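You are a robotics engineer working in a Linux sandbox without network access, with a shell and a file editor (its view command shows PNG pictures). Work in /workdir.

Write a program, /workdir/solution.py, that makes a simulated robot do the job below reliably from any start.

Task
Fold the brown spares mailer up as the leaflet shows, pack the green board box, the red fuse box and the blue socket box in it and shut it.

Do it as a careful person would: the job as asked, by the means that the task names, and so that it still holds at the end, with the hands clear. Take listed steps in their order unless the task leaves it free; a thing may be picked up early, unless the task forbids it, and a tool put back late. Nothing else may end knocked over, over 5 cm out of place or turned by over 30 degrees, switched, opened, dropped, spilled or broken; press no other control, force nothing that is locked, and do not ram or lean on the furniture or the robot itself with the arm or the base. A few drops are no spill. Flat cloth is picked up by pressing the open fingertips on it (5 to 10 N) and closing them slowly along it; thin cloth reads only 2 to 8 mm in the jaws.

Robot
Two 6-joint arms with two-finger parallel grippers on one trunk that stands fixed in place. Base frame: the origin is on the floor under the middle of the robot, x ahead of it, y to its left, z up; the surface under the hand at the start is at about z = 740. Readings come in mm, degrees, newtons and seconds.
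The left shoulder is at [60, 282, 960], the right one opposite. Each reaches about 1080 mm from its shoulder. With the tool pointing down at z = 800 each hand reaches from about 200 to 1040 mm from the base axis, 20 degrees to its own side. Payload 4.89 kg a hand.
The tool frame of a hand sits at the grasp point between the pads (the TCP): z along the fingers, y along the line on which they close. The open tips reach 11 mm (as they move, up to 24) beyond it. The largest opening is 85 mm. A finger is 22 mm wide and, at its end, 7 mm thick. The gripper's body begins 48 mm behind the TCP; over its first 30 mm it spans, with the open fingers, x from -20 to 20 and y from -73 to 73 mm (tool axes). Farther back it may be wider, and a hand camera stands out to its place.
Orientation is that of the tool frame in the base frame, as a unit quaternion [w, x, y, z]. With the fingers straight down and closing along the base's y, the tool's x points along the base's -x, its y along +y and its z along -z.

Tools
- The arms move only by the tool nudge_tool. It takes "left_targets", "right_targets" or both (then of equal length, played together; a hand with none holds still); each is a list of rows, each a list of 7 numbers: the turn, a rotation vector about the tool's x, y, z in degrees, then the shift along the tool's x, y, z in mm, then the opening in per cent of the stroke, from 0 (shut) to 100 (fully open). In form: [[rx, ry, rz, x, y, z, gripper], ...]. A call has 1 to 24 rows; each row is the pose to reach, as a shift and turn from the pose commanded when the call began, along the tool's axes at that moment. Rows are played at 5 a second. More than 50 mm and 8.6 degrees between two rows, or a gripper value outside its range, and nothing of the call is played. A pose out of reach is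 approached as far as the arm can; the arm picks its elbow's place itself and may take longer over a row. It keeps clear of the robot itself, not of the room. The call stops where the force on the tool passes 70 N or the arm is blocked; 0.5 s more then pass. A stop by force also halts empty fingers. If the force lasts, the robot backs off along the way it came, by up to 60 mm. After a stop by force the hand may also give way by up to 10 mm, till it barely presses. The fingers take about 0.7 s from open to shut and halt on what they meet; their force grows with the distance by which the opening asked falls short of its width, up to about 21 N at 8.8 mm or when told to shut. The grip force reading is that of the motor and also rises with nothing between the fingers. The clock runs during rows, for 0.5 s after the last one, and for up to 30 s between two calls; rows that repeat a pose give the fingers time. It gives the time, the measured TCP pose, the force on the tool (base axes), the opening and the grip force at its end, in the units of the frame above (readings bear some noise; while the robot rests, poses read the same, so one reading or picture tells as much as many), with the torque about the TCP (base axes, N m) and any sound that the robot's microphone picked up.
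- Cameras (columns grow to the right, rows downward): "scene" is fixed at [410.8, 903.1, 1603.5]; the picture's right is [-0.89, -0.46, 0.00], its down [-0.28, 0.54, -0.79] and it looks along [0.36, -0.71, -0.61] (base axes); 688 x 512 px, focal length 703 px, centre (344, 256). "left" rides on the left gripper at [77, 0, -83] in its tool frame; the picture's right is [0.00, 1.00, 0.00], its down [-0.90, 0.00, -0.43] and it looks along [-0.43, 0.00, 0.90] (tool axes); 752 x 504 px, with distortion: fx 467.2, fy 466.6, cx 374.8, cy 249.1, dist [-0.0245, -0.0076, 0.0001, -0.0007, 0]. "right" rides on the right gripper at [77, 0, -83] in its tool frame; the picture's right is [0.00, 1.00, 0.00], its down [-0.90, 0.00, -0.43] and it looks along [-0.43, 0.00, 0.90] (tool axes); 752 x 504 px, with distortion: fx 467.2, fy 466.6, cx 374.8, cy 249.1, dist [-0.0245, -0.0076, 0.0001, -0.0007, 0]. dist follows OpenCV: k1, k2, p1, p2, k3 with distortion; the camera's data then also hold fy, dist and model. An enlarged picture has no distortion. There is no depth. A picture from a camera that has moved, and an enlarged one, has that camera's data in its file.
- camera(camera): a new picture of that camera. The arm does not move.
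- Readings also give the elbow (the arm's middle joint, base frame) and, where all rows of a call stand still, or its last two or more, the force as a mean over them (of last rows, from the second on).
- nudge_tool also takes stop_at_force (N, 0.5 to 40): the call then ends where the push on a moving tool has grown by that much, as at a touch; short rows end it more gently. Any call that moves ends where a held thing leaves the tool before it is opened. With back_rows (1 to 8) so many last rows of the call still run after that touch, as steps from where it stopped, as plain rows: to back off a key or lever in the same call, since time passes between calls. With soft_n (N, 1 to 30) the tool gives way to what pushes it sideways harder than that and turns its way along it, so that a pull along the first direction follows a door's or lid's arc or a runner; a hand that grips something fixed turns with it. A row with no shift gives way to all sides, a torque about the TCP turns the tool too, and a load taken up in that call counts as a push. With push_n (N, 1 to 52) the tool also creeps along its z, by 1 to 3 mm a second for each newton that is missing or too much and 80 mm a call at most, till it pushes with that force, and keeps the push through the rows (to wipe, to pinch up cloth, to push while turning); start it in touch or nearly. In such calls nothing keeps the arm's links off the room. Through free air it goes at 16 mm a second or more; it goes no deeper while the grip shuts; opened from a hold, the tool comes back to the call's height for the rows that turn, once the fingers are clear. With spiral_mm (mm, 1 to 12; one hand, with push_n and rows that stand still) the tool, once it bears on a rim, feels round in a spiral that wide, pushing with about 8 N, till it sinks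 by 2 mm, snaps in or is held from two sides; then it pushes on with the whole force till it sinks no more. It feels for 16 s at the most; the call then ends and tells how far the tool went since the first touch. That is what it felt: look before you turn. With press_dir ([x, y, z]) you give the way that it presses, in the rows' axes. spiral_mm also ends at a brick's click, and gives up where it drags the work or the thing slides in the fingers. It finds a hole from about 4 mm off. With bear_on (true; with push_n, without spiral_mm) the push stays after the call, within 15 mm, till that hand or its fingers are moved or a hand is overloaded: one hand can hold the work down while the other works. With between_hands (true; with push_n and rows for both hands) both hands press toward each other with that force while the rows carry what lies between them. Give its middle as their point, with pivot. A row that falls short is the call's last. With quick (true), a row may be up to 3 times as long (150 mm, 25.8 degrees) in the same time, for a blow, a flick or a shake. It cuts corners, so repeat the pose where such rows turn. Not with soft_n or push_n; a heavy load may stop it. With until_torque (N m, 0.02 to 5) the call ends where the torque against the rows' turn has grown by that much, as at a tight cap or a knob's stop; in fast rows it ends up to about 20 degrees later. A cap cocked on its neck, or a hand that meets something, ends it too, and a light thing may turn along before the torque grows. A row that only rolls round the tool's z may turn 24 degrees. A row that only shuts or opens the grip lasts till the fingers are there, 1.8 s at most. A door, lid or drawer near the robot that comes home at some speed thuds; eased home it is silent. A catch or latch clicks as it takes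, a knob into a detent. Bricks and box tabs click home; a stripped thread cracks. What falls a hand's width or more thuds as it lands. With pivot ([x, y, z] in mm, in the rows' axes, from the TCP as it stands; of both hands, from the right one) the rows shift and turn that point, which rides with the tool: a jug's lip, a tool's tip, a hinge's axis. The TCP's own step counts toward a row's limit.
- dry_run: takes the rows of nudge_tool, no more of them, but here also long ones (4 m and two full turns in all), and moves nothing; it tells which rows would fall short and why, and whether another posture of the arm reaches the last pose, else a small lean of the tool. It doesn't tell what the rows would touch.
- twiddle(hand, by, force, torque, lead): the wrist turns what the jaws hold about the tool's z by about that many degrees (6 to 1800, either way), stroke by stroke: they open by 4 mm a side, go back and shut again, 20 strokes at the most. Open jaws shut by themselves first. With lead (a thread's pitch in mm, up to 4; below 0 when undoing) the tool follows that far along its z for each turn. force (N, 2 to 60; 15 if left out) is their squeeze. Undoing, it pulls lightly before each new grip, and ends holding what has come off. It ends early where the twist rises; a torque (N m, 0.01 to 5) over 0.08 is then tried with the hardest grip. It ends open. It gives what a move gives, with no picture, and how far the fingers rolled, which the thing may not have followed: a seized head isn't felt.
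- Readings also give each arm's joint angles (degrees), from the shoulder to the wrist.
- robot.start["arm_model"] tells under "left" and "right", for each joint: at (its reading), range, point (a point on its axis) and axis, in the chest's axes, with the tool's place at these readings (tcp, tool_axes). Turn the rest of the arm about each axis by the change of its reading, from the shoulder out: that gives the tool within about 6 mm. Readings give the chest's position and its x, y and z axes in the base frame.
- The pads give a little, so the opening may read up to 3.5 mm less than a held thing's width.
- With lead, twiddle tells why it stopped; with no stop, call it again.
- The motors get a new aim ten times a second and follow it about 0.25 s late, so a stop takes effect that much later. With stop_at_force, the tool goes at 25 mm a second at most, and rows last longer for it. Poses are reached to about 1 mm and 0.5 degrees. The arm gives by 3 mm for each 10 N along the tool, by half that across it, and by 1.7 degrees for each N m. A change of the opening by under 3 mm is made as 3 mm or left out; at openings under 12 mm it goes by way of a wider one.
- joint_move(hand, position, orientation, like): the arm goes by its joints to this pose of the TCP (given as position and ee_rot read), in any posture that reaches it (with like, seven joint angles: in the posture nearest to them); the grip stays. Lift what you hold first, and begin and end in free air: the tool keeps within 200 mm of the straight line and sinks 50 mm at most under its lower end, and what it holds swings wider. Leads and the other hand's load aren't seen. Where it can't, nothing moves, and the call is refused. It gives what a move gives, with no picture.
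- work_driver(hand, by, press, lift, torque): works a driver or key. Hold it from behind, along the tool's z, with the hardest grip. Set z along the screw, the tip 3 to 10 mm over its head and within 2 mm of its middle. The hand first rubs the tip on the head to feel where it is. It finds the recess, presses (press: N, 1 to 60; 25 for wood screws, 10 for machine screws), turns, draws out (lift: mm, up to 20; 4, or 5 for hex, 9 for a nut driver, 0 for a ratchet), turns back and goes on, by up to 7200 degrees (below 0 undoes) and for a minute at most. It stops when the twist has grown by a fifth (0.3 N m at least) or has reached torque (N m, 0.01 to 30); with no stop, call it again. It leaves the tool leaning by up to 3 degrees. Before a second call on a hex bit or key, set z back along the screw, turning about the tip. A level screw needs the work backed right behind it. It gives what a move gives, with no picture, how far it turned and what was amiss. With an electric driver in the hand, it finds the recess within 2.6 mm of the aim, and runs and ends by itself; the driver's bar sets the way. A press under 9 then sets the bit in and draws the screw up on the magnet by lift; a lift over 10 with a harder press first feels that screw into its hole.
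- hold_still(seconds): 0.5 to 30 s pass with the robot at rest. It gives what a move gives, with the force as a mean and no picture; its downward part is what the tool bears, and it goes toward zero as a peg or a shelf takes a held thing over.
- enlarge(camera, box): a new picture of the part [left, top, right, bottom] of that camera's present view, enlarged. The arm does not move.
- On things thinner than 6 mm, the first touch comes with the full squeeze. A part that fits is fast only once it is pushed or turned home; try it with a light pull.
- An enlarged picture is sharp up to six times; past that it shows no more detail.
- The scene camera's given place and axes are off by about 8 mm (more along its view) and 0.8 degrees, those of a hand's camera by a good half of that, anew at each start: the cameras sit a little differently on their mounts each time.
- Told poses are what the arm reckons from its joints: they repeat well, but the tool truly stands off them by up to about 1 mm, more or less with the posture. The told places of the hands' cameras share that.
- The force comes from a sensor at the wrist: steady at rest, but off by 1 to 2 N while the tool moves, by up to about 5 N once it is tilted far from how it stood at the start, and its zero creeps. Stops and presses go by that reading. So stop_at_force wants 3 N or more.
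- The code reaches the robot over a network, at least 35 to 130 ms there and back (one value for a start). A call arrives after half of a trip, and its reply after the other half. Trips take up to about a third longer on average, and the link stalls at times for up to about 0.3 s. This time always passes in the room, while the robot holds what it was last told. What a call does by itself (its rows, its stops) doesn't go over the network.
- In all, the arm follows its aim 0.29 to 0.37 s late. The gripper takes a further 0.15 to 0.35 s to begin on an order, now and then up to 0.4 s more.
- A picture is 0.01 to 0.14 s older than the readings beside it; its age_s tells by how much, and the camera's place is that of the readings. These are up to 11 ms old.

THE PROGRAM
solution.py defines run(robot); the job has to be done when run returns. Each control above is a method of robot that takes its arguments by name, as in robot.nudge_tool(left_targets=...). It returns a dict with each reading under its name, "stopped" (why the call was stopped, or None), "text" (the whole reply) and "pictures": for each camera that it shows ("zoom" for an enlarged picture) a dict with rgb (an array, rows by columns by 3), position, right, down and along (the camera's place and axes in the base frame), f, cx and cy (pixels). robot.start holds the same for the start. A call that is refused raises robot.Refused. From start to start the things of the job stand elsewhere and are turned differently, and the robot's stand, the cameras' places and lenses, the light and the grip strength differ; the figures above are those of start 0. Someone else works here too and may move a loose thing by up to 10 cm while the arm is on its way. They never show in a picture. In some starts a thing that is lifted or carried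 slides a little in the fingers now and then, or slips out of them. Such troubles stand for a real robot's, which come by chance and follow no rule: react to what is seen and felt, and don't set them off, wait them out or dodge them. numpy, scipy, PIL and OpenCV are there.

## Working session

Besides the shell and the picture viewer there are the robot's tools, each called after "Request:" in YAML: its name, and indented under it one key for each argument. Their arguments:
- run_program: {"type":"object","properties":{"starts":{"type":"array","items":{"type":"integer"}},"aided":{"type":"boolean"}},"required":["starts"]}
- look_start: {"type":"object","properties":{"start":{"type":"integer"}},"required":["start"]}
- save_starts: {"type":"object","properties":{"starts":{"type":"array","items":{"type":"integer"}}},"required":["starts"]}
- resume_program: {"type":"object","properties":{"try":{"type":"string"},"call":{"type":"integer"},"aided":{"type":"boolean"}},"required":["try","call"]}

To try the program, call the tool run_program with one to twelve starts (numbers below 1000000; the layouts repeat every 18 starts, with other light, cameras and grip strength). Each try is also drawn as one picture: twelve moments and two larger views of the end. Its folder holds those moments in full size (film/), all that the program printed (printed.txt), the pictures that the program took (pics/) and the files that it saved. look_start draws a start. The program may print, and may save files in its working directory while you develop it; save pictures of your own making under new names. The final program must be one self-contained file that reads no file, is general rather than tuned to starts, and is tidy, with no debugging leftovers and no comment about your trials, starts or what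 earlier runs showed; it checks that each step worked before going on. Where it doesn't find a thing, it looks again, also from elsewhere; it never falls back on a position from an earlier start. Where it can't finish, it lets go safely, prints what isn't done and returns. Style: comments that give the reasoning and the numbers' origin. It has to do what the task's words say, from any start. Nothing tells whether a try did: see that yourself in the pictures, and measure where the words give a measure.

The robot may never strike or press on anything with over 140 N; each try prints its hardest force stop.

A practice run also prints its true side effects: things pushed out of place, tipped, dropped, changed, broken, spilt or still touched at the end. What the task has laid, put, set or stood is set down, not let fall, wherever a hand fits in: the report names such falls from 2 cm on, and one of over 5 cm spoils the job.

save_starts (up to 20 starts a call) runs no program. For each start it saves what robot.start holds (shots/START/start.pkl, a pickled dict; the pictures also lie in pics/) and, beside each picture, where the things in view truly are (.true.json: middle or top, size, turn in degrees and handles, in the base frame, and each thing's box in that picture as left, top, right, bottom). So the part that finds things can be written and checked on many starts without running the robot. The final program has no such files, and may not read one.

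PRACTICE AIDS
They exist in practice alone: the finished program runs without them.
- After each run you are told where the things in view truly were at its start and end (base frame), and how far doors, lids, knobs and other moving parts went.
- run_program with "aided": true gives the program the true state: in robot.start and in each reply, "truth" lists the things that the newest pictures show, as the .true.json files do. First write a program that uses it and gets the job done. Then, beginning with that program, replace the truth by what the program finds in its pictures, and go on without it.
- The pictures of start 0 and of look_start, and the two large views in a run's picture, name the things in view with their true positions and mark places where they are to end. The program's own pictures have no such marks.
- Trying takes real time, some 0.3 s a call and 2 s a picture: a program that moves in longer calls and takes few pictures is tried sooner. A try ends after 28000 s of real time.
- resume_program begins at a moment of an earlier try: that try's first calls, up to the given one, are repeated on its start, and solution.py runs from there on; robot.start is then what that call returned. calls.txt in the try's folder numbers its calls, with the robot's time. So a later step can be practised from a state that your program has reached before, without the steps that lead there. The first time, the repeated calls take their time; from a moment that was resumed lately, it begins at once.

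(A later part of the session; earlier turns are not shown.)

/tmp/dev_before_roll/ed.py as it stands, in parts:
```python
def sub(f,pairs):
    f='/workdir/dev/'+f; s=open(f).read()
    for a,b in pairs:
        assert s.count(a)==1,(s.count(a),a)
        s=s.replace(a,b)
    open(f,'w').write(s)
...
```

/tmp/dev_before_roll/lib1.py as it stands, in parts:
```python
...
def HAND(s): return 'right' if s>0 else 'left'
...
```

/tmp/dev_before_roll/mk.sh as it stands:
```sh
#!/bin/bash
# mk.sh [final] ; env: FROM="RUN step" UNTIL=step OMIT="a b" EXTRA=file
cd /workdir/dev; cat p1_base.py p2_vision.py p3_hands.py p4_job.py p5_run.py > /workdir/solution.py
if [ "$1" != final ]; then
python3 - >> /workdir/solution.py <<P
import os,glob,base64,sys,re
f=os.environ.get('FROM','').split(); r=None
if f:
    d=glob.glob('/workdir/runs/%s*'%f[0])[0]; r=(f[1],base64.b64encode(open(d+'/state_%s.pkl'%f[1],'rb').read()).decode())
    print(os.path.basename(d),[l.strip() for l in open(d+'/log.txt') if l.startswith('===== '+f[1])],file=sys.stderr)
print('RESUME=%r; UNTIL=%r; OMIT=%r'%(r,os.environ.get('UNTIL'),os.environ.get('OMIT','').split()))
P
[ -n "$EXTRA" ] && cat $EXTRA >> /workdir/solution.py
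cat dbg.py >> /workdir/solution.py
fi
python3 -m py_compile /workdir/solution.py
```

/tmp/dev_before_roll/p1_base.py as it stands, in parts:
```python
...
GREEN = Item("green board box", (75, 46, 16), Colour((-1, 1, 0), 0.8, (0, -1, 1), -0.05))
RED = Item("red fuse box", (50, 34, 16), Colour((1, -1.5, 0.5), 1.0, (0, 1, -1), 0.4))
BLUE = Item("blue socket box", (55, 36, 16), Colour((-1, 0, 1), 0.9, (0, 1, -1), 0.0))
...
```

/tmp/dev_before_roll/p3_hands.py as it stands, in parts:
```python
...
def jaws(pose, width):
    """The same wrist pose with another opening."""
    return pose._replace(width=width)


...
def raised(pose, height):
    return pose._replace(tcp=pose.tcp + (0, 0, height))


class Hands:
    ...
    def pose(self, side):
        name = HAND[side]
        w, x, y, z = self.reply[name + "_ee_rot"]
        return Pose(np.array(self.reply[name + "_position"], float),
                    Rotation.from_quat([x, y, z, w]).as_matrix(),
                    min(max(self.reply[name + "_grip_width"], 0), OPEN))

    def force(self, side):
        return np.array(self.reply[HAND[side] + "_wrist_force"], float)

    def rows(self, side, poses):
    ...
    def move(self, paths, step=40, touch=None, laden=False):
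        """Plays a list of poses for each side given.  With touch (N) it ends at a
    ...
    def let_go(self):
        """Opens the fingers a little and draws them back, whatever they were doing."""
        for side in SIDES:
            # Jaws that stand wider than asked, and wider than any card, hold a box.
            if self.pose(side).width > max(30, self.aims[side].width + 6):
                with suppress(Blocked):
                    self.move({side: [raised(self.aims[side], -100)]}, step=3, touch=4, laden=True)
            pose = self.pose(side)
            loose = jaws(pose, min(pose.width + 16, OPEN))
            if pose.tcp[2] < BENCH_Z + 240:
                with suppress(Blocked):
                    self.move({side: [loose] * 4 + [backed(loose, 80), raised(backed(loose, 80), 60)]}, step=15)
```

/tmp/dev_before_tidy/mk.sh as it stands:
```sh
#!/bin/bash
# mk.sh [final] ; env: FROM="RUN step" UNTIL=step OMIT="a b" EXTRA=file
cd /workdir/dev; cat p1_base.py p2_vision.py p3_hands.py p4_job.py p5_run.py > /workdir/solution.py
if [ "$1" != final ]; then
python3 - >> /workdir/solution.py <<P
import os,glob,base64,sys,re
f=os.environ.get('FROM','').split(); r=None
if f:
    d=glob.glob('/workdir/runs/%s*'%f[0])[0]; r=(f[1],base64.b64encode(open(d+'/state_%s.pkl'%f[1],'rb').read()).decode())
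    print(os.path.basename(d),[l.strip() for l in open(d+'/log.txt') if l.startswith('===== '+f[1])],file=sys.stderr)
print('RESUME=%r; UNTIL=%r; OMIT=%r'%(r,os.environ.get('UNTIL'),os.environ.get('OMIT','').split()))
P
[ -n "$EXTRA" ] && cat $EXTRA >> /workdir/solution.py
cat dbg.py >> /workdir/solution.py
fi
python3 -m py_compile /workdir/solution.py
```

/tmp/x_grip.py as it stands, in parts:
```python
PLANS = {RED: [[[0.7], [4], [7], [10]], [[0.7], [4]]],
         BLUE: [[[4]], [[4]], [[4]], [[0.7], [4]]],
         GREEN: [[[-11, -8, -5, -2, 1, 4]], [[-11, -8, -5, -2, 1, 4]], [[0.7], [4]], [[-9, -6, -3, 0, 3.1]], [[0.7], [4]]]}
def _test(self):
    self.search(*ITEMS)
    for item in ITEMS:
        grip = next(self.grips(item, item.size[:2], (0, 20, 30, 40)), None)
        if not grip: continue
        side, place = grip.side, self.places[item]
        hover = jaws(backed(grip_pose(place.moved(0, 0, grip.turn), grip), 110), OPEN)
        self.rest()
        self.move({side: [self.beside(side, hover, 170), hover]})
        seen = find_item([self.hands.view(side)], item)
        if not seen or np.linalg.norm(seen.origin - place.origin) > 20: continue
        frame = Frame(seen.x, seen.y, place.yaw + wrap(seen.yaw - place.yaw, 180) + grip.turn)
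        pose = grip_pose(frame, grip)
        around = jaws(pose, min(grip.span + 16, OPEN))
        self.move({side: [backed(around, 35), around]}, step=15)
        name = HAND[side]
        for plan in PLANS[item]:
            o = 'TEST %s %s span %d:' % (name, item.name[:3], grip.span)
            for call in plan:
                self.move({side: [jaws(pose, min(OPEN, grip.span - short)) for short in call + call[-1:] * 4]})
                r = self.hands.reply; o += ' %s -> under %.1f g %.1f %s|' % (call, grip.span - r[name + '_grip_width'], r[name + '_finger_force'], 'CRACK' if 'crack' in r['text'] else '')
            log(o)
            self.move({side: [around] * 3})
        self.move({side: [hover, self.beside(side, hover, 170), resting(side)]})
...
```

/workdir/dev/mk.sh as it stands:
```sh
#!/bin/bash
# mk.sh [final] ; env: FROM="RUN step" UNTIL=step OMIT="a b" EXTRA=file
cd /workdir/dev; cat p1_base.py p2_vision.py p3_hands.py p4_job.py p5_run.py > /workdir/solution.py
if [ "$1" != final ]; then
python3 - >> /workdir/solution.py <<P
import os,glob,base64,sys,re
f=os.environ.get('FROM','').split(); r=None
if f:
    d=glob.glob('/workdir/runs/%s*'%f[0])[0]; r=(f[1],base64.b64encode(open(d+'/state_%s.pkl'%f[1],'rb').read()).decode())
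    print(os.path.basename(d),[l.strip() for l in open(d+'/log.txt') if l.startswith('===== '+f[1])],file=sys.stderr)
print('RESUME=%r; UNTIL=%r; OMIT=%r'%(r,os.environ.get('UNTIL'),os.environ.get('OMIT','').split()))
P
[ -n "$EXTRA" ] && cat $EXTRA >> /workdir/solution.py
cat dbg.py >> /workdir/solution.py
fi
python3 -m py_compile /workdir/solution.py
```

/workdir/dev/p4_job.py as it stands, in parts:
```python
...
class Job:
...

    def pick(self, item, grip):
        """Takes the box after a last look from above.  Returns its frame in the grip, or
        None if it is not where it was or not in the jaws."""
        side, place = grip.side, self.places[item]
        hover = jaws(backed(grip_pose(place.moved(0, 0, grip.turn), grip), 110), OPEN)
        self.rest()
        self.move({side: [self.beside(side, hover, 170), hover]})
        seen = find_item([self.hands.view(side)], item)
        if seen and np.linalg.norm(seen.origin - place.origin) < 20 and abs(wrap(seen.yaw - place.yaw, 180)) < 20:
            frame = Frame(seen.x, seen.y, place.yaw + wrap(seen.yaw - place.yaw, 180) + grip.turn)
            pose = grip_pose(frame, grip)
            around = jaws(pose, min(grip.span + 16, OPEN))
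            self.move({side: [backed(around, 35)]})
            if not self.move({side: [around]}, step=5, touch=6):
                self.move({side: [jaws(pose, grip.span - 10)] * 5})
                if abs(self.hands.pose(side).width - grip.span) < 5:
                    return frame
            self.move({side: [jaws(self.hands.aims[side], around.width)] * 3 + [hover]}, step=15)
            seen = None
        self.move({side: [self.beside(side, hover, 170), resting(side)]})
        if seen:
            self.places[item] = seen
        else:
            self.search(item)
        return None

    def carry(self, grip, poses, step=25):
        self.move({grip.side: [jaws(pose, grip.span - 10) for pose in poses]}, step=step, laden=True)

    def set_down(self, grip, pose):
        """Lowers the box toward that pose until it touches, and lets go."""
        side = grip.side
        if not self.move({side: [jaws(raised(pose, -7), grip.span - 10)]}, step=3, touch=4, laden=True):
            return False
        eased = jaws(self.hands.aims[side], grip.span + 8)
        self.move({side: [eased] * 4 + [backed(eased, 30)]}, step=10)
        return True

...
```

Request:
run_program:
  starts: [211,26]
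  aided: true

```text
start 211: the program ran to its end; ended at 110 s after 63 calls; force stops 0; side effects: wj spare fuses broken; picture: runs/061_start211/film.png
truly, at the start (base frame, mm): brown spares mailer middle [822.0, 150.0, 741.0], turned 69.0 degrees; green board box middle [1046.0, 227.0, 748.0], turned -34.0 degrees; brown spares mailer inside top [818.0, 151.0, 743.0], turned 69.0 degrees; red fuse box middle [726.0, -243.0, 748.0], turned -25.0 degrees; blue socket box middle [707.0, -130.0, 748.0], turned -26.0 degrees; brown spares mailer tuck flap middle [592.0, 240.0, 741.0], turned to -0.0 degrees (shut 90.0, open 0.0); brown spares mailer lid middle [666.0, 211.0, 741.0], turned to -0.0 degrees (shut 90.0, open 0.0); brown spares mailer right lid wing middle [704.0, 308.0, 741.0], turned to 0.0 degrees (shut 90.0, open 0.0); brown spares mailer left lid wing middle [628.0, 114.0, 741.0], turned to 0.0 degrees (shut 90.0, open 0.0); brown spares mailer back wall middle [743.0, 181.0, 741.0], turned to -0.0 degrees (shut 90.0, open 0.0); brown spares mailer right back ear middle [786.0, 286.0, 741.0], turned to 0.0 degrees (shut 90.0, open 0.0); brown spares mailer left back ear middle [703.0, 74.0, 741.0], turned to 0.0 degrees (shut 90.0, open 0.0); brown spares mailer right outer wall middle [867.0, 265.0, 741.0], turned to -0.0 degrees (shut 90.0, open 0.0); brown spares mailer left outer wall middle [777.0, 34.0, 741.0], turned to -0.0 degrees (shut 90.0, open 0.0); brown spares mailer right wall top middle [879.0, 297.0, 741.0], turned to 0.0 degrees (shut 90.0, open 0.0); brown spares mailer left wall top middle [765.0, 3.0, 741.0], turned to 0.0 degrees (shut 90.0, open 0.0)
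truly, at the end (base frame, mm): brown spares mailer middle [822.0, 150.0, 741.0], turned 69.0 degrees; green board box middle [1047.0, 228.0, 748.0], turned -34.0 degrees; brown spares mailer inside top [818.0, 151.0, 743.0], turned 69.0 degrees; red fuse box middle [726.0, -244.0, 748.0], turned -25.0 degrees; blue socket box middle [706.0, -130.0, 748.0], turned -26.0 degrees; brown spares mailer tuck flap middle [592.0, 240.0, 741.0], turned to -0.0 degrees (shut 90.0, open 0.0); brown spares mailer right lid wing middle [704.0, 308.0, 741.0], turned to 0.0 degrees (shut 90.0, open 0.0); brown spares mailer lid middle [666.0, 211.0, 741.0], turned to -0.0 degrees (shut 90.0, open 0.0); brown spares mailer right back ear middle [786.0, 286.0, 741.0], turned to 0.0 degrees (shut 90.0, open 0.0); brown spares mailer left lid wing middle [628.0, 114.0, 741.0], turned to 0.0 degrees (shut 90.0, open 0.0); brown spares mailer back wall middle [743.0, 181.0, 741.0], turned to -0.0 degrees (shut 90.0, open 0.0)
truly, parts that move: brown spares mailer tuck flap turns from 90 (shut) to 0 (open) degrees: -0 at the start, -0 to -0 on the way, -0 at the end; brown spares mailer lid turns from 90 (shut) to 0 (open) degrees: -0 at the start, -0 to -0 on the way, -0 at the end; brown spares mailer right lid wing turns from 90 (shut) to 0 (open) degrees: 0 at the start, 0 to 0 on the way, 0 at the end; brown spares mailer left lid wing turns from 90 (shut) to 0 (open) degrees: 0 at the start, 0 to 0 on the way, 0 at the end; brown spares mailer back wall turns from 90 (shut) to 0 (open) degrees: -0 at the start, -0 to -0 on the way, -0 at the end; brown spares mailer right back ear turns from 90 (shut) to 0 (open) degrees: 0 at the start, 0 to 0 on the way, 0 at the end; brown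 spares mailer left back ear turns from 90 (shut) to 0 (open) degrees: 0 at the start, 0 to 0 on the way, 0 at the end; brown spares mailer right outer wall turns from 90 (shut) to 0 (open) degrees: -0 at the start, -0 to -0 on the way, -0 at the end
The mailer is folded, packed and shut.

start 26: the program ran to its end; ended at 113 s after 66 calls; force stops 0; side effects: none; picture: runs/061_start26/film.png
truly, at the start (base frame, mm): brown spares mailer middle [763.0, 98.0, 741.0], turned -99.0 degrees; green board box middle [911.0, 307.0, 748.0], turned 147.0 degrees; brown spares mailer inside top [767.0, 97.0, 743.0], turned -99.0 degrees; red fuse box middle [989.0, -91.0, 748.0], turned 147.0 degrees; blue socket box middle [1018.0, -252.0, 748.0], turned -13.0 degrees; brown spares mailer left front ear middle [699.0, 223.0, 741.0], turned to -0.0 degrees (shut 90.0, open 0.0); brown spares mailer left inner wall middle [793.0, 287.0, 741.0], turned to 0.0 degrees (shut 90.0, open 0.0); brown spares mailer left wall top middle [788.0, 254.0, 741.0], turned to 0.0 degrees (shut 90.0, open 0.0); brown spares mailer left outer wall middle [782.0, 221.0, 741.0], turned to -0.0 degrees (shut 90.0, open 0.0); brown spares mailer left back ear middle [863.0, 197.0, 741.0], turned to 0.0 degrees (shut 90.0, open 0.0); brown spares mailer front wall middle [680.0, 111.0, 741.0], turned to 0.0 degrees (shut 90.0, open 0.0); brown spares mailer right inner wall middle [733.0, -91.0, 741.0], turned to 0.0 degrees (shut 90.0, open 0.0); brown spares mailer back wall middle [846.0, 85.0, 741.0], turned to -0.0 degrees (shut 90.0, open 0.0); brown spares mailer right wall top middle [738.0, -58.0, 741.0], turned to 0.0 degrees (shut 90.0, open 0.0);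 brown spares mailer left lid wing middle [945.0, 175.0, 741.0], turned to 0.0 degrees (shut 90.0, open 0.0); brown spares mailer right front ear middle [663.0, -1.0, 741.0], turned to -0.0 degrees (shut 90.0, open 0.0)
truly, at the end (base frame, mm): brown spares mailer middle [763.0, 98.0, 741.0], turned -99.0 degrees; green board box middle [911.0, 307.0, 748.0], turned 148.0 degrees; brown spares mailer inside top [767.0, 97.0, 743.0], turned -99.0 degrees; red fuse box middle [988.0, -91.0, 748.0], turned 147.0 degrees; blue socket box middle [1018.0, -251.0, 748.0], turned -13.0 degrees; brown spares mailer left front ear middle [699.0, 223.0, 741.0], turned to -0.0 degrees (shut 90.0, open 0.0); brown spares mailer left inner wall middle [793.0, 287.0, 741.0], turned to 0.0 degrees (shut 90.0, open 0.0); brown spares mailer left wall top middle [788.0, 254.0, 741.0], turned to 0.0 degrees (shut 90.0, open 0.0); brown spares mailer left outer wall middle [782.0, 221.0, 741.0], turned to -0.0 degrees (shut 90.0, open 0.0); brown spares mailer front wall middle [680.0, 111.0, 741.0], turned to 0.0 degrees (shut 90.0, open 0.0)
truly, parts that move: brown spares mailer left front ear turns from 90 (shut) to 0 (open) degrees: -0 at the start, -0 to -0 on the way, -0 at the end; brown spares mailer left inner wall turns from 90 (shut) to 0 (open) degrees: 0 at the start, 0 to 0 on the way, 0 at the end; brown spares mailer left wall top turns from 90 (shut) to 0 (open) degrees: 0 at the start, 0 to 0 on the way, 0 at the end; brown spares mailer left outer wall turns from 90 (shut) to 0 (open) degrees: -0 at the start, -0 to -0 on the way, -0 at the end; brown spares mailer left back ear turns from 90 (shut) to 0 (open) degrees: 0 at the start, 0 to 0 on the way,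 0 at the end; brown spares mailer front wall turns from 90 (shut) to 0 (open) degrees: 0 at the start, 0 to 0 on the way, 0 at the end; brown spares mailer right inner wall turns from 90 (shut) to 0 (open) degrees: 0 at the start, 0 to 0 on the way, 0 at the end; brown spares mailer back wall turns from 90 (shut) to 0 (open) degrees: -0 at the start, -0 to -0 on the way, -0 at the end
The mailer is folded, packed and shut.
```

```bash
cd /workdir; for d in runs/061*; do echo $d; grep TEST $d/log.txt; done
```

```text
runs/061_start211
TEST left gre span 46: [-11, -8, -5, -2, 1, 4] -> under 0.8 g 16.4 |
TEST left gre span 46: [-11, -8, -5, -2, 1, 4] -> under 0.8 g 17.2 |
TEST left gre span 46: [0.7] -> under 0.0 g 2.0 | [4] -> under 0.8 g 16.7 |
TEST left gre span 46: [-9, -6, -3, 0, 3.1] -> under 0.8 g 11.9 |
TEST left gre span 46: [0.7] -> under 0.0 g 0.6 | [4] -> under 0.8 g 16.5 |
TEST right red span 34: [0.7] -> under 0.0 g 1.7 | [4] -> under 0.8 g 18.2 | [7] -> under 2.8 g 20.7 | [10] -> under 4.0 g 32.6 CRACK|
TEST right red span 34: [0.7] -> under 1.2 g 0.1 | [4] -> under 3.2 g 2.2 |
TEST right blu span 55: [4] -> under 1.0 g 15.3 |
TEST right blu span 55: [4] -> under 1.0 g 15.3 |
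TEST right blu span 55: [4] -> under 1.0 g 15.9 |
TEST right blu span 55: [0.7] -> under 0.2 g 1.6 | [4] -> under 1.0 g 14.9 |
runs/061_start26
TEST left gre span 46: [-11, -8, -5, -2, 1, 4] -> under 0.6 g 15.4 |
TEST left gre span 46: [-11, -8, -5, -2, 1, 4] -> under 0.6 g 15.6 |
TEST left gre span 46: [0.7] -> under -0.1 g 1.1 | [4] -> under 0.6 g 15.8 |
TEST left gre span 46: [-9, -6, -3, 0, 3.1] -> under 0.6 g 9.6 |
TEST left gre span 46: [0.7] -> under -0.1 g 0.4 | [4] -> under 0.6 g 14.6 |
TEST right red span 50: [0.7] -> under 0.0 g 2.1 | [4] -> under 0.7 g 15.2 | [7] -> under 1.0 g 24.9 | [10] -> under 3.2 g 34.4 |
TEST right red span 50: [0.7] -> under 0.0 g 0.1 | [4] -> under 2.5 g 6.6 |
TEST right blu span 36: [4] -> under 0.7 g 16.1 |
TEST right blu span 36: [4] -> under 0.7 g 15.9 |
TEST right blu span 36: [4] -> under 0.7 g 16.3 |
TEST right blu span 36: [0.7] -> under 0.0 g 0.5 | [4] -> under 0.7 g 16.0 |
```

```bash
cd /workdir; python3 - <<'P'
s=open('/tmp/x_grip.py').read()
s=s[s.index('def _test'):]
s='''PLANS = {RED: [[[0.7], [3.8]]] * 12,
         BLUE: [[[4]]] * 12,
         GREEN: [[[3.5]]] * 12}
'''+s.replace("for plan in PLANS[item]:","for k, plan in enumerate(PLANS[item]):").replace("self.move({side: [around] * 3})","self.move({side: [jaws(around, around.width - 0.7 * k)] * 3})")
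open('/tmp/x_grip.py','w').write(s)
P
EXTRA=/tmp/x_grip.py UNTIL=clear_bench dev/mk.sh
```

```text
(no output)
```

Request:
run_program:
  starts: [211,28]
  aided: true

```text
start 211: the program ran to its end; ended at 214 s after 118 calls; force stops 0; side effects: none; picture: runs/062_start211/film.png
truly, at the start (base frame, mm): brown spares mailer middle [822.0, 150.0, 741.0], turned 69.0 degrees; green board box middle [1046.0, 227.0, 748.0], turned -34.0 degrees; brown spares mailer inside top [818.0, 151.0, 743.0], turned 69.0 degrees; red fuse box middle [726.0, -243.0, 748.0], turned -25.0 degrees; blue socket box middle [707.0, -130.0, 748.0], turned -26.0 degrees; brown spares mailer tuck flap middle [592.0, 240.0, 741.0], turned to -0.0 degrees (shut 90.0, open 0.0); brown spares mailer lid middle [666.0, 211.0, 741.0], turned to -0.0 degrees (shut 90.0, open 0.0); brown spares mailer right lid wing middle [704.0, 308.0, 741.0], turned to 0.0 degrees (shut 90.0, open 0.0); brown spares mailer left lid wing middle [628.0, 114.0, 741.0], turned to 0.0 degrees (shut 90.0, open 0.0); brown spares mailer back wall middle [743.0, 181.0, 741.0], turned to -0.0 degrees (shut 90.0, open 0.0); brown spares mailer right back ear middle [786.0, 286.0, 741.0], turned to 0.0 degrees (shut 90.0, open 0.0); brown spares mailer left back ear middle [703.0, 74.0, 741.0], turned to 0.0 degrees (shut 90.0, open 0.0); brown spares mailer right outer wall middle [867.0, 265.0, 741.0], turned to -0.0 degrees (shut 90.0, open 0.0); brown spares mailer left outer wall middle [777.0, 34.0, 741.0], turned to -0.0 degrees (shut 90.0, open 0.0); brown spares mailer right wall top middle [879.0, 297.0, 741.0], turned to 0.0 degrees (shut 90.0, open 0.0); brown spares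 mailer left wall top middle [765.0, 3.0, 741.0], turned to 0.0 degrees (shut 90.0, open 0.0)
truly, at the end (base frame, mm): brown spares mailer middle [822.0, 150.0, 741.0], turned 69.0 degrees; green board box middle [1047.0, 228.0, 748.0], turned -34.0 degrees; brown spares mailer inside top [818.0, 151.0, 743.0], turned 69.0 degrees; red fuse box middle [726.0, -244.0, 748.0], turned -25.0 degrees; blue socket box middle [707.0, -130.0, 748.0], turned -27.0 degrees; brown spares mailer tuck flap middle [592.0, 240.0, 741.0], turned to -0.0 degrees (shut 90.0, open 0.0); brown spares mailer right lid wing middle [704.0, 308.0, 741.0], turned to 0.0 degrees (shut 90.0, open 0.0); brown spares mailer lid middle [666.0, 211.0, 741.0], turned to -0.0 degrees (shut 90.0, open 0.0); brown spares mailer right back ear middle [786.0, 286.0, 741.0], turned to 0.0 degrees (shut 90.0, open 0.0); brown spares mailer left lid wing middle [628.0, 114.0, 741.0], turned to 0.0 degrees (shut 90.0, open 0.0); brown spares mailer back wall middle [743.0, 181.0, 741.0], turned to -0.0 degrees (shut 90.0, open 0.0)
truly, parts that move: brown spares mailer tuck flap turns from 90 (shut) to 0 (open) degrees: -0 at the start, -0 to -0 on the way, -0 at the end; brown spares mailer lid turns from 90 (shut) to 0 (open) degrees: -0 at the start, -0 to -0 on the way, -0 at the end; brown spares mailer right lid wing turns from 90 (shut) to 0 (open) degrees: 0 at the start, 0 to 0 on the way, 0 at the end; brown spares mailer left lid wing turns from 90 (shut) to 0 (open) degrees: 0 at the start, 0 to 0 on the way, 0 at the end; brown spares mailer back wall turns from 90 (shut) to 0 (open) degrees: -0 at the start, -0 to -0 on the way, -0 at the end; brown spares mailer right back ear turns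 from 90 (shut) to 0 (open) degrees: 0 at the start, 0 to 0 on the way, 0 at the end; brown spares mailer left back ear turns from 90 (shut) to 0 (open) degrees: 0 at the start, 0 to 0 on the way, 0 at the end; brown spares mailer right outer wall turns from 90 (shut) to 0 (open) degrees: -0 at the start, -0 to -0 on the way, -0 at the end
The mailer is folded, packed and shut.

start 28: the program ran to its end; ended at 212 s after 118 calls; force stops 0; side effects: none; picture: runs/062_start28/film.png
truly, at the start (base frame, mm): brown spares mailer middle [762.0, -92.0, 741.0], turned -98.0 degrees; green board box middle [920.0, 238.0, 748.0], turned 76.0 degrees; brown spares mailer inside top [766.0, -93.0, 743.0], turned -98.0 degrees; red fuse box middle [923.0, -313.0, 748.0], turned -18.0 degrees; blue socket box middle [1046.0, -281.0, 748.0], turned -49.0 degrees; brown spares mailer left front ear middle [696.0, 32.0, 741.0], turned to -0.0 degrees (shut 90.0, open 0.0); brown spares mailer front wall middle [678.0, -80.0, 741.0], turned to 0.0 degrees (shut 90.0, open 0.0); brown spares mailer left inner wall middle [789.0, 97.0, 741.0], turned to 0.0 degrees (shut 90.0, open 0.0); brown spares mailer left wall top middle [784.0, 64.0, 741.0], turned to 0.0 degrees (shut 90.0, open 0.0); brown spares mailer left outer wall middle [779.0, 31.0, 741.0], turned to -0.0 degrees (shut 90.0, open 0.0); brown spares mailer right front ear middle [664.0, -193.0, 741.0], turned to -0.0 degrees (shut 90.0, open 0.0); brown spares mailer right inner wall middle [735.0, -281.0, 741.0], turned to 0.0 degrees (shut 90.0, open 0.0); brown spares mailer right wall top middle [740.0, -248.0, 741.0], turned to 0.0 degrees (shut 90.0, open 0.0); brown spares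 mailer right outer wall middle [744.0, -215.0, 741.0], turned to -0.0 degrees (shut 90.0, open 0.0); brown spares mailer left back ear middle [860.0, 9.0, 741.0], turned to 0.0 degrees (shut 90.0, open 0.0)
truly, at the end (base frame, mm): brown spares mailer middle [762.0, -92.0, 741.0], turned -98.0 degrees; green board box middle [920.0, 238.0, 748.0], turned 76.0 degrees; brown spares mailer inside top [766.0, -93.0, 743.0], turned -98.0 degrees; red fuse box middle [923.0, -311.0, 748.0], turned -18.0 degrees; blue socket box middle [1046.0, -279.0, 748.0], turned -49.0 degrees; brown spares mailer right inner wall middle [735.0, -281.0, 741.0], turned to 0.0 degrees (shut 90.0, open 0.0); brown spares mailer right front ear middle [664.0, -193.0, 741.0], turned to -0.0 degrees (shut 90.0, open 0.0); brown spares mailer right wall top middle [740.0, -248.0, 741.0], turned to 0.0 degrees (shut 90.0, open 0.0); brown spares mailer right outer wall middle [744.0, -215.0, 741.0], turned to -0.0 degrees (shut 90.0, open 0.0)
truly, parts that move: brown spares mailer left front ear turns from 90 (shut) to 0 (open) degrees: -0 at the start, -0 to -0 on the way, -0 at the end; brown spares mailer front wall turns from 90 (shut) to 0 (open) degrees: 0 at the start, 0 to 0 on the way, 0 at the end; brown spares mailer left inner wall turns from 90 (shut) to 0 (open) degrees: 0 at the start, 0 to 0 on the way, 0 at the end; brown spares mailer left wall top turns from 90 (shut) to 0 (open) degrees: 0 at the start, 0 to 0 on the way, 0 at the end; brown spares mailer left outer wall turns from 90 (shut) to 0 (open) degrees: -0 at the start, -0 to -0 on the way, -0 at the end; brown spares mailer right front ear turns from 90 (shut) to 0 (open) degrees: -0 at the start, -0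 to -0 on the way, -0 at the end; brown spares mailer right inner wall turns from 90 (shut) to 0 (open) degrees: 0 at the start, 0 to 0 on the way, 0 at the end; brown spares mailer right wall top turns from 90 (shut) to 0 (open) degrees: 0 at the start, 0 to 0 on the way, 0 at the end
The mailer is folded, packed and shut.
```

```bash
cd /workdir; for d in runs/062*; do echo $d; grep TEST $d/log.txt | sed 's/TEST //; s/ span [0-9]*//; s/ -> under//g' | paste - - - ; done
```

```text
runs/062_start211
left gre: [3.5] 0.8 g 13.3 |	left gre: [3.5] 0.8 g 14.9 |	left gre: [3.5] 0.8 g 13.5 |
left gre: [3.5] 0.8 g 11.8 |	left gre: [3.5] 0.8 g 12.7 |	left gre: [3.5] 0.8 g 14.2 |
left gre: [3.5] 0.8 g 13.4 |	left gre: [3.5] 0.8 g 12.4 |	left gre: [3.5] 0.8 g 13.3 |
left gre: [3.5] 0.8 g 12.3 |	left gre: [3.5] 0.8 g 14.2 |	left gre: [3.5] 0.8 g 13.6 |
right red: [0.7] 0.0 g 1.8 | [3.8] 0.8 g 18.0 |	right red: [0.7] 0.0 g 0.7 | [3.8] 0.8 g 17.6 |	right red: [0.7] 0.0 g 1.1 | [3.8] 0.8 g 17.6 |
right red: [0.7] 0.0 g 1.2 | [3.8] 0.8 g 17.2 |	right red: [0.7] 0.0 g 0.6 | [3.8] 0.8 g 17.4 |	right red: [0.7] 0.0 g 1.4 | [3.8] 0.8 g 17.4 |
right red: [0.7] 0.0 g 0.8 | [3.8] 0.8 g 17.3 |	right red: [0.7] 0.0 g 1.3 | [3.8] 0.8 g 17.3 |	right red: [0.7] 0.0 g 1.3 | [3.8] 0.8 g 17.5 |
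right red: [0.7] 0.0 g 1.1 | [3.8] 0.8 g 18.0 |	right red: [0.7] 0.0 g 1.5 | [3.8] 0.8 g 17.5 |	right red: [0.7] 0.0 g 1.3 | [3.8] 0.8 g 17.6 |
right blu: [4] 1.0 g 14.6 |	right blu: [4] 1.0 g 15.3 |	right blu: [4] 1.0 g 15.3 |
right blu: [4] 1.0 g 15.2 |	right blu: [4] 1.0 g 14.6 |	right blu: [4] 1.0 g 15.6 |
right blu: [4] 1.0 g 15.4 |	right blu: [4] 1.0 g 15.5 |	right blu: [4] 1.0 g 15.4 |
right blu: [4] 1.0 g 15.2 |	right blu: [4] 1.0 g 15.7 |	right blu: [4] 1.0 g 15.2 |
runs/062_start28
left gre: [3.5] 1.1 g 10.9 |	left gre: [3.5] 1.1 g 10.9 |	left gre: [3.5] 1.1 g 11.1 |
left gre: [3.5] 1.1 g 11.0 |	left gre: [3.5] 1.1 g 10.7 |	left gre: [3.5] 1.1 g 11.0 |
left gre: [3.5] 1.1 g 11.3 |	left gre: [3.5] 1.1 g 10.8 |	left gre: [3.5] 1.1 g 10.9 |
left gre: [3.5] 1.1 g 11.2 |	left gre: [3.5] 1.1 g 10.8 |	left gre: [3.5] 1.1 g 10.9 |
right red: [0.7] -0.1 g 2.0 | [3.8] 0.8 g 15.5 |	right red: [0.7] -0.1 g 1.8 | [3.8] 0.8 g 15.7 |	right red: [0.7] -0.1 g 1.0 | [3.8] 0.8 g 15.7 |
right red: [0.7] -0.1 g 1.1 | [3.8] 0.8 g 15.4 |	right red: [0.7] -0.1 g 1.1 | [3.8] 0.8 g 15.4 |	right red: [0.7] -0.1 g 0.8 | [3.8] 0.8 g 16.4 |
right red: [0.7] -0.1 g 1.3 | [3.8] 0.8 g 15.7 |	right red: [0.7] -0.1 g 0.5 | [3.8] 0.8 g 15.8 |	right red: [0.7] -0.1 g 1.2 | [3.8] 0.8 g 16.3 |
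right red: [0.7] -0.1 g 0.4 | [3.8] 0.8 g 15.6 |	right red: [0.7] -0.1 g 0.8 | [3.8] 0.8 g 15.8 |	right red: [0.7] -0.1 g 0.3 | [3.8] 0.8 g 15.4 |
right blu: [4] 1.1 g 13.4 |	right blu: [4] 1.1 g 15.3 |	right blu: [4] 1.1 g 14.2 |
right blu: [4] 1.1 g 14.0 |	right blu: [4] 1.1 g 15.5 |	right blu: [4] 1.1 g 13.7 |
right blu: [4] 1.1 g 15.4 |	right blu: [4] 1.1 g 14.6 |	right blu: [4] 1.1 g 13.8 |
right blu: [4] 1.1 g 13.7 |	right blu: [4] 1.1 g 13.5 |	right blu: [4] 1.1 g 16.0 |
```

```bash
cd /workdir; cat dev/ed.py; python3 - <<'P'
exec(open('/workdir/dev/ed.py').read())
sub('p3_hands.py',[
('''    def force(self, side):
        return np.array(self.reply[HAND[side] + "_wrist_force"], float)
''','''    def squeeze(self, side):
        return self.reply[HAND[side] + "_finger_force"]
'''),
('''            # Jaws that stand wider than asked, and wider than any card, hold a box.
            if self.pose(side).width > max(30, self.aims[side].width + 6):
''','''            # Jaws that squeeze something wider than any card hold a box: that is set down first.
            if self.squeeze(side) > 3 and self.pose(side).width > max(30, self.aims[side].width + 1.5):
'''),
])
sub('p4_job.py',[
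('''    def pick(self, item, grip):
''','''    def close_on(self, grip, pose):
        """Grips gently, as a light carton gives way at about 25 N.  The squeeze grows by 2 to 5 N
        for each mm that the jaws are asked to close past the box; their least step is 3 mm."""
        for past in (3.5, 6.6):
            self.move({grip.side: [jaws(pose, grip.span - past)] * 5})
            if self.hands.squeeze(grip.side) > 8:
                break
        return abs(self.hands.pose(grip.side).width - grip.span) < min(past - 0.8, 5)

    def pick(self, item, grip):
'''),
('''            if not self.move({side: [around]}, step=5, touch=6):
                self.move({side: [jaws(pose, grip.span - 10)] * 5})
                if abs(self.hands.pose(side).width - grip.span) < 5:
                    return frame
''','''            if not self.move({side: [around]}, step=5, touch=6) and self.close_on(grip, pose):
                return frame
'''),
('''    def carry(self, grip, poses, step=25):
        self.move({grip.side: [jaws(pose, grip.span - 10) for pose in poses]}, step=step, laden=True)
''','''    def carry(self, grip, poses, step=25, touch=None):
        width = self.hands.aims[grip.side].width
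        return self.move({grip.side: [jaws(pose, width) for pose in poses]}, step, touch, laden=True)
'''),
('''        if not self.move({side: [jaws(raised(pose, -7), grip.span - 10)]}, step=3, touch=4, laden=True):
''','''        if not self.carry(grip, [raised(pose, -7)], step=3, touch=4):
'''),
])
P
grep -n "\.force(\|span - 10" dev/p*.py dev/dbg.py; grep -n "def close_on" -A9 dev/p4_job.py
```

```text
def sub(f,pairs):
    f='/workdir/dev/'+f; s=open(f).read()
    for a,b in pairs:
        assert s.count(a)==1,(s.count(a),a)
        s=s.replace(a,b)
    open(f,'w').write(s)
def span_(f,a,b,new):
    f='/workdir/dev/'+f; s=open(f).read(); i=s.index(a); j=s.index(b,i); open(f,'w').write(s[:i]+new+s[j:])
490:    def close_on(self, grip, pose):
491-        """Grips gently, as a light carton gives way at about 25 N.  The squeeze grows by 2 to 5 N
492-        for each mm that the jaws are asked to close past the box; their least step is 3 mm."""
493-        for past in (3.5, 6.6):
494-            self.move({grip.side: [jaws(pose, grip.span - past)] * 5})
495-            if self.hands.squeeze(grip.side) > 8:
496-                break
497-        return abs(self.hands.pose(grip.side).width - grip.span) < min(past - 0.8, 5)
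498-
499-    def pick(self, item, grip):
```

```bash
cd /workdir; python3 - <<'P'
exec(open('/workdir/dev/ed.py').read())
sub('p4_job.py',[("grip.span) < min(past - 0.8, 5)","grip.span) < 5")])
P
dev/mk.sh
```

```text
(no output)
```

Request:
run_program:
  starts: [211,13,29]
  aided: true

```text
start 211: the program ran to its end; ended at 806 s after 348 calls; force stops 0; side effects: none; picture: runs/063_start211/film.png
truly, at the start (base frame, mm): brown spares mailer middle [822.0, 150.0, 741.0], turned 69.0 degrees; green board box middle [1046.0, 227.0, 748.0], turned -34.0 degrees; brown spares mailer inside top [818.0, 151.0, 743.0], turned 69.0 degrees; red fuse box middle [726.0, -243.0, 748.0], turned -25.0 degrees; blue socket box middle [707.0, -130.0, 748.0], turned -26.0 degrees; brown spares mailer tuck flap middle [592.0, 240.0, 741.0], turned to -0.0 degrees (shut 90.0, open 0.0); brown spares mailer lid middle [666.0, 211.0, 741.0], turned to -0.0 degrees (shut 90.0, open 0.0); brown spares mailer right lid wing middle [704.0, 308.0, 741.0], turned to 0.0 degrees (shut 90.0, open 0.0); brown spares mailer left lid wing middle [628.0, 114.0, 741.0], turned to 0.0 degrees (shut 90.0, open 0.0); brown spares mailer back wall middle [743.0, 181.0, 741.0], turned to -0.0 degrees (shut 90.0, open 0.0); brown spares mailer right back ear middle [786.0, 286.0, 741.0], turned to 0.0 degrees (shut 90.0, open 0.0); brown spares mailer left back ear middle [703.0, 74.0, 741.0], turned to 0.0 degrees (shut 90.0, open 0.0); brown spares mailer right outer wall middle [867.0, 265.0, 741.0], turned to -0.0 degrees (shut 90.0, open 0.0); brown spares mailer left outer wall middle [777.0, 34.0, 741.0], turned to -0.0 degrees (shut 90.0, open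 0.0); brown spares mailer right wall top middle [879.0, 297.0, 741.0], turned to 0.0 degrees (shut 90.0, open 0.0); brown spares mailer left wall top middle [765.0, 3.0, 741.0], turned to 0.0 degrees (shut 90.0, open 0.0)
truly, at the end (base frame, mm): brown spares mailer right wall top middle [656.0, -28.0, 803.0], turned to 82.6 degrees (shut 90.0, open 0.0); brown spares mailer left wall top middle [656.0, 153.0, 803.0], turned to 81.8 degrees (shut 90.0, open 0.0); brown spares mailer right lid wing middle [657.0, -18.0, 778.0], turned to 95.1 degrees (shut 90.0, open 0.0); brown spares mailer left lid wing middle [657.0, 142.0, 778.0], turned to 97.0 degrees (shut 90.0, open 0.0); brown spares mailer right outer wall middle [656.0, -31.0, 772.0], turned to 89.6 degrees (shut 90.0, open 0.0); brown spares mailer left outer wall middle [656.0, 156.0, 772.0], turned to 89.6 degrees (shut 90.0, open 0.0); brown spares mailer right inner wall middle [656.0, -24.0, 773.0], turned to 96.7 degrees (shut 90.0, open 0.0); brown spares mailer left inner wall middle [656.0, 149.0, 773.0], turned to 97.4 degrees (shut 90.0, open 0.0); brown spares mailer lid middle [656.0, 62.0, 800.0], turned to 91.3 degrees (shut 90.0, open 0.0); brown spares mailer back wall middle [709.0, 63.0, 772.0], turned to 91.2 degrees (shut 90.0, open 0.0); brown spares mailer front wall middle [602.0, 62.0, 772.0], turned to 89.2 degrees (shut 90.0, open 0.0); brown spares mailer tuck flap middle [605.0, 62.0, 771.0], turned to 88.3 degrees (shut 90.0, open 0.0)
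truly, parts that move: brown spares mailer tuck flap turns from 90 (shut) to 0 (open) degrees: -0 at the start, -0.5 to 115.5 on the way, 88.3 at the end; brown spares mailer lid turns from 90 (shut) to 0 (open) degrees: -0 at the start, -0.5 to 91.3 on the way, 91.3 at the end; brown spares mailer right lid wing turns from 90 (shut) to 0 (open) degrees: 0 at the start, 0 to 159.9 on the way, 95.1 at the end; brown spares mailer left lid wing turns from 90 (shut) to 0 (open) degrees: 0 at the start, 0 to 165.3 on the way, 97 at the end; brown spares mailer back wall turns from 90 (shut) to 0 (open) degrees: -0 at the start, -0.5 to 91.3 on the way, 91.2 at the end; brown spares mailer right back ear turns from 90 (shut) to 0 (open) degrees: 0 at the start, -1.1 to 143.1 on the way, 89.5 at the end; brown spares mailer left back ear turns from 90 (shut) to 0 (open) degrees: 0 at the start, -5.5 to 143.7 on the way, 89.5 at the end; brown spares mailer right outer wall turns from 90 (shut) to 0 (open) degrees: -0 at the start, -0 to 89.8 on the way, 89.6 at the end
The mailer is folded, packed and shut.

start 13: the program ran to its end; ended at 811 s after 344 calls; force stops 0; side effects: none; picture: runs/063_start13/film.png
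truly, at the start (base frame, mm): brown spares mailer middle [822.0, 150.0, 741.0], turned 69.0 degrees; green board box middle [1046.0, 227.0, 748.0], turned -34.0 degrees; brown spares mailer inside top [818.0, 151.0, 743.0], turned 69.0 degrees; red fuse box middle [726.0, -243.0, 748.0], turned -25.0 degrees; blue socket box middle [707.0, -130.0, 748.0], turned -26.0 degrees; brown spares mailer tuck flap middle [592.0, 240.0, 741.0], turned to -0.0 degrees (shut 90.0, open 0.0); brown spares mailer right lid wing middle [704.0, 308.0, 741.0], turned to 0.0 degrees (shut 90.0, open 0.0); brown spares mailer lid middle [666.0, 211.0, 741.0], turned to -0.0 degrees (shut 90.0, open 0.0); brown spares mailer right back ear middle [786.0, 286.0, 741.0], turned to 0.0 degrees (shut 90.0, open 0.0); brown spares mailer back wall middle [743.0, 181.0, 741.0], turned to -0.0 degrees (shut 90.0, open 0.0); brown spares mailer left lid wing middle [628.0, 114.0, 741.0], turned to 0.0 degrees (shut 90.0, open 0.0); brown spares mailer right outer wall middle [867.0, 265.0, 741.0], turned to -0.0 degrees (shut 90.0, open 0.0); brown spares mailer right wall top middle [879.0, 297.0, 741.0], turned to 0.0 degrees (shut 90.0, open 0.0); brown spares mailer left back ear middle [703.0, 74.0, 741.0], turned to 0.0 degrees (shut 90.0, open 0.0); brown spares mailer right inner wall middle [892.0, 328.0, 741.0], turned to 0.0 degrees (shut 90.0, open 0.0); brown spares mailer left inner wall middle [753.0, -28.0, 741.0], turned to 0.0 degrees (shut 90.0, open 0.0)
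truly, at the end (base frame, mm): brown spares mailer left wall top middle [651.0, 149.0, 803.0], turned to 81.6 degrees (shut 90.0, open 0.0); brown spares mailer right wall top middle [648.0, -31.0, 803.0], turned to 80.5 degrees (shut 90.0, open 0.0); brown spares mailer left lid wing middle [652.0, 139.0, 778.0], turned to 96.2 degrees (shut 90.0, open 0.0); brown spares mailer left outer wall middle [651.0, 153.0, 772.0], turned to 89.6 degrees (shut 90.0, open 0.0); brown spares mailer left inner wall middle [651.0, 146.0, 774.0], turned to 97.7 degrees (shut 90.0, open 0.0); brown spares mailer right lid wing middle [649.0, -20.0, 778.0], turned to 96.2 degrees (shut 90.0, open 0.0); brown spares mailer right outer wall middle [648.0, -34.0, 772.0], turned to 89.6 degrees (shut 90.0, open 0.0); brown spares mailer right inner wall middle [648.0, -27.0, 774.0], turned to 98.7 degrees (shut 90.0, open 0.0); brown spares mailer lid middle [650.0, 59.0, 800.0], turned to 91.3 degrees (shut 90.0, open 0.0); brown spares mailer back wall middle [703.0, 58.0, 772.0], turned to 91.2 degrees (shut 90.0, open 0.0); brown spares mailer front wall middle [595.0, 60.0, 772.0], turned to 89.2 degrees (shut 90.0, open 0.0); brown spares mailer tuck flap middle [598.0, 60.0, 771.0], turned to 88.3 degrees (shut 90.0, open 0.0)
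truly, parts that move: brown spares mailer tuck flap turns from 90 (shut) to 0 (open) degrees: -0 at the start, -0 to 117.8 on the way, 88.3 at the end; brown spares mailer right lid wing turns from 90 (shut) to 0 (open) degrees: 0 at the start, 0 to 163.4 on the way, 96.2 at the end; brown spares mailer lid turns from 90 (shut) to 0 (open) degrees: -0 at the start, -0.9 to 91.3 on the way, 91.3 at the end; brown spares mailer right back ear turns from 90 (shut) to 0 (open) degrees: 0 at the start, -1.2 to 145 on the way, 89.5 at the end; brown spares mailer back wall turns from 90 (shut) to 0 (open) degrees: -0 at the start, -0.5 to 91.3 on the way, 91.2 at the end; brown spares mailer left lid wing turns from 90 (shut) to 0 (open) degrees: 0 at the start, 0 to 163.7 on the way, 96.2 at the end; brown spares mailer right outer wall turns from 90 (shut) to 0 (open) degrees: -0 at the start, -0.3 to 90.4 on the way, 89.6 at the end; brown spares mailer right wall top turns from 90 (shut) to 0 (open) degrees: 0 at the start, 0 to 99.6 on the way, 80.5 at the end
The mailer is folded, packed and shut.

start 29: the program ran to its end; ended at 762 s after 340 calls; force stops 0; side effects: none; picture: runs/063_start29/film.png
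truly, at the start (base frame, mm): brown spares mailer middle [777.0, -24.0, 741.0], turned 3.0 degrees; green board box middle [1028.0, 338.0, 748.0], turned 79.0 degrees; brown spares mailer inside top [777.0, -20.0, 743.0], turned 3.0 degrees; red fuse box middle [875.0, -185.0, 748.0], turned -164.0 degrees; blue socket box middle [941.0, -357.0, 748.0], turned -41.0 degrees; brown spares mailer left front ear middle [668.0, -113.0, 741.0], turned to -0.0 degrees (shut 90.0, open 0.0); brown spares mailer left lid wing middle [664.0, 139.0, 741.0], turned to 0.0 degrees (shut 90.0, open 0.0); brown spares mailer tuck flap middle [765.0, 223.0, 741.0], turned to -0.0 degrees (shut 90.0, open 0.0); brown spares mailer left back ear middle [659.0, 53.0, 741.0], turned to 0.0 degrees (shut 90.0, open 0.0); brown spares mailer left inner wall middle [586.0, -34.0, 741.0], turned to -0.0 degrees (shut 90.0, open 0.0); brown spares mailer left wall top middle [620.0, -32.0, 741.0], turned to -0.0 degrees (shut 90.0, open 0.0); brown spares mailer lid middle [769.0, 144.0, 741.0], turned to -0.0 degrees (shut 90.0, open 0.0); brown spares mailer front wall middle [782.0, -108.0, 741.0], turned to 0.0 degrees (shut 90.0, open 0.0); brown spares mailer left outer wall middle [653.0, -30.0, 741.0], turned to -0.0 degrees (shut 90.0, open 0.0); brown spares mailer back wall middle [773.0, 61.0, 741.0], turned to -0.0 degrees (shut 90.0, open 0.0); brown spares mailer right lid wing middle [873.0, 149.0, 741.0], turned to 0.0 degrees (shut 90.0, open 0.0)
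truly, at the end (base frame, mm): brown spares mailer right wall top middle [655.0, -88.0, 803.0], turned to 80.6 degrees (shut 90.0, open 0.0); brown spares mailer left wall top middle [656.0, 93.0, 803.0], turned to 81.2 degrees (shut 90.0, open 0.0); brown spares mailer right lid wing middle [656.0, -77.0, 778.0], turned to 96.3 degrees (shut 90.0, open 0.0); brown spares mailer left lid wing middle [657.0, 81.0, 778.0], turned to 98.4 degrees (shut 90.0, open 0.0); brown spares mailer right outer wall middle [655.0, -91.0, 772.0], turned to 89.6 degrees (shut 90.0, open 0.0); brown spares mailer left outer wall middle [656.0, 96.0, 772.0], turned to 89.6 degrees (shut 90.0, open 0.0); brown spares mailer right inner wall middle [655.0, -84.0, 774.0], turned to 98.7 degrees (shut 90.0, open 0.0); brown spares mailer left inner wall middle [656.0, 89.0, 774.0], turned to 98.0 degrees (shut 90.0, open 0.0); brown spares mailer lid middle [656.0, 2.0, 800.0], turned to 91.3 degrees (shut 90.0, open 0.0); brown spares mailer front wall middle [601.0, 3.0, 772.0], turned to 89.2 degrees (shut 90.0, open 0.0); brown spares mailer tuck flap middle [604.0, 3.0, 771.0], turned to 88.3 degrees (shut 90.0, open 0.0); brown spares mailer back wall middle [709.0, 2.0, 772.0], turned to 91.2 degrees (shut 90.0, open 0.0)
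truly, parts that move: brown spares mailer left front ear turns from 90 (shut) to 0 (open) degrees: -0 at the start, -0 to 149.1 on the way, 89.5 at the end; brown spares mailer left lid wing turns from 90 (shut) to 0 (open) degrees: 0 at the start, 0 to 165.5 on the way, 98.4 at the end; brown spares mailer tuck flap turns from 90 (shut) to 0 (open) degrees: -0 at the start, -0 to 115.9 on the way, 88.3 at the end; brown spares mailer left back ear turns from 90 (shut) to 0 (open) degrees: 0 at the start, -1.2 to 144.8 on the way, 89.5 at the end; brown spares mailer left inner wall turns from 90 (shut) to 0 (open) degrees: -0 at the start, -0.1 to 108.4 on the way, 98 at the end; brown spares mailer left wall top turns from 90 (shut) to 0 (open) degrees: -0 at the start, -0.1 to 99.3 on the way, 81.2 at the end; brown spares mailer lid turns from 90 (shut) to 0 (open) degrees: -0 at the start, -0.6 to 91.3 on the way, 91.3 at the end; brown spares mailer front wall turns from 90 (shut) to 0 (open) degrees: 0 at the start, -0.2 to 132.6 on the way, 89.2 at the end
The mailer is folded, packed and shut.
```

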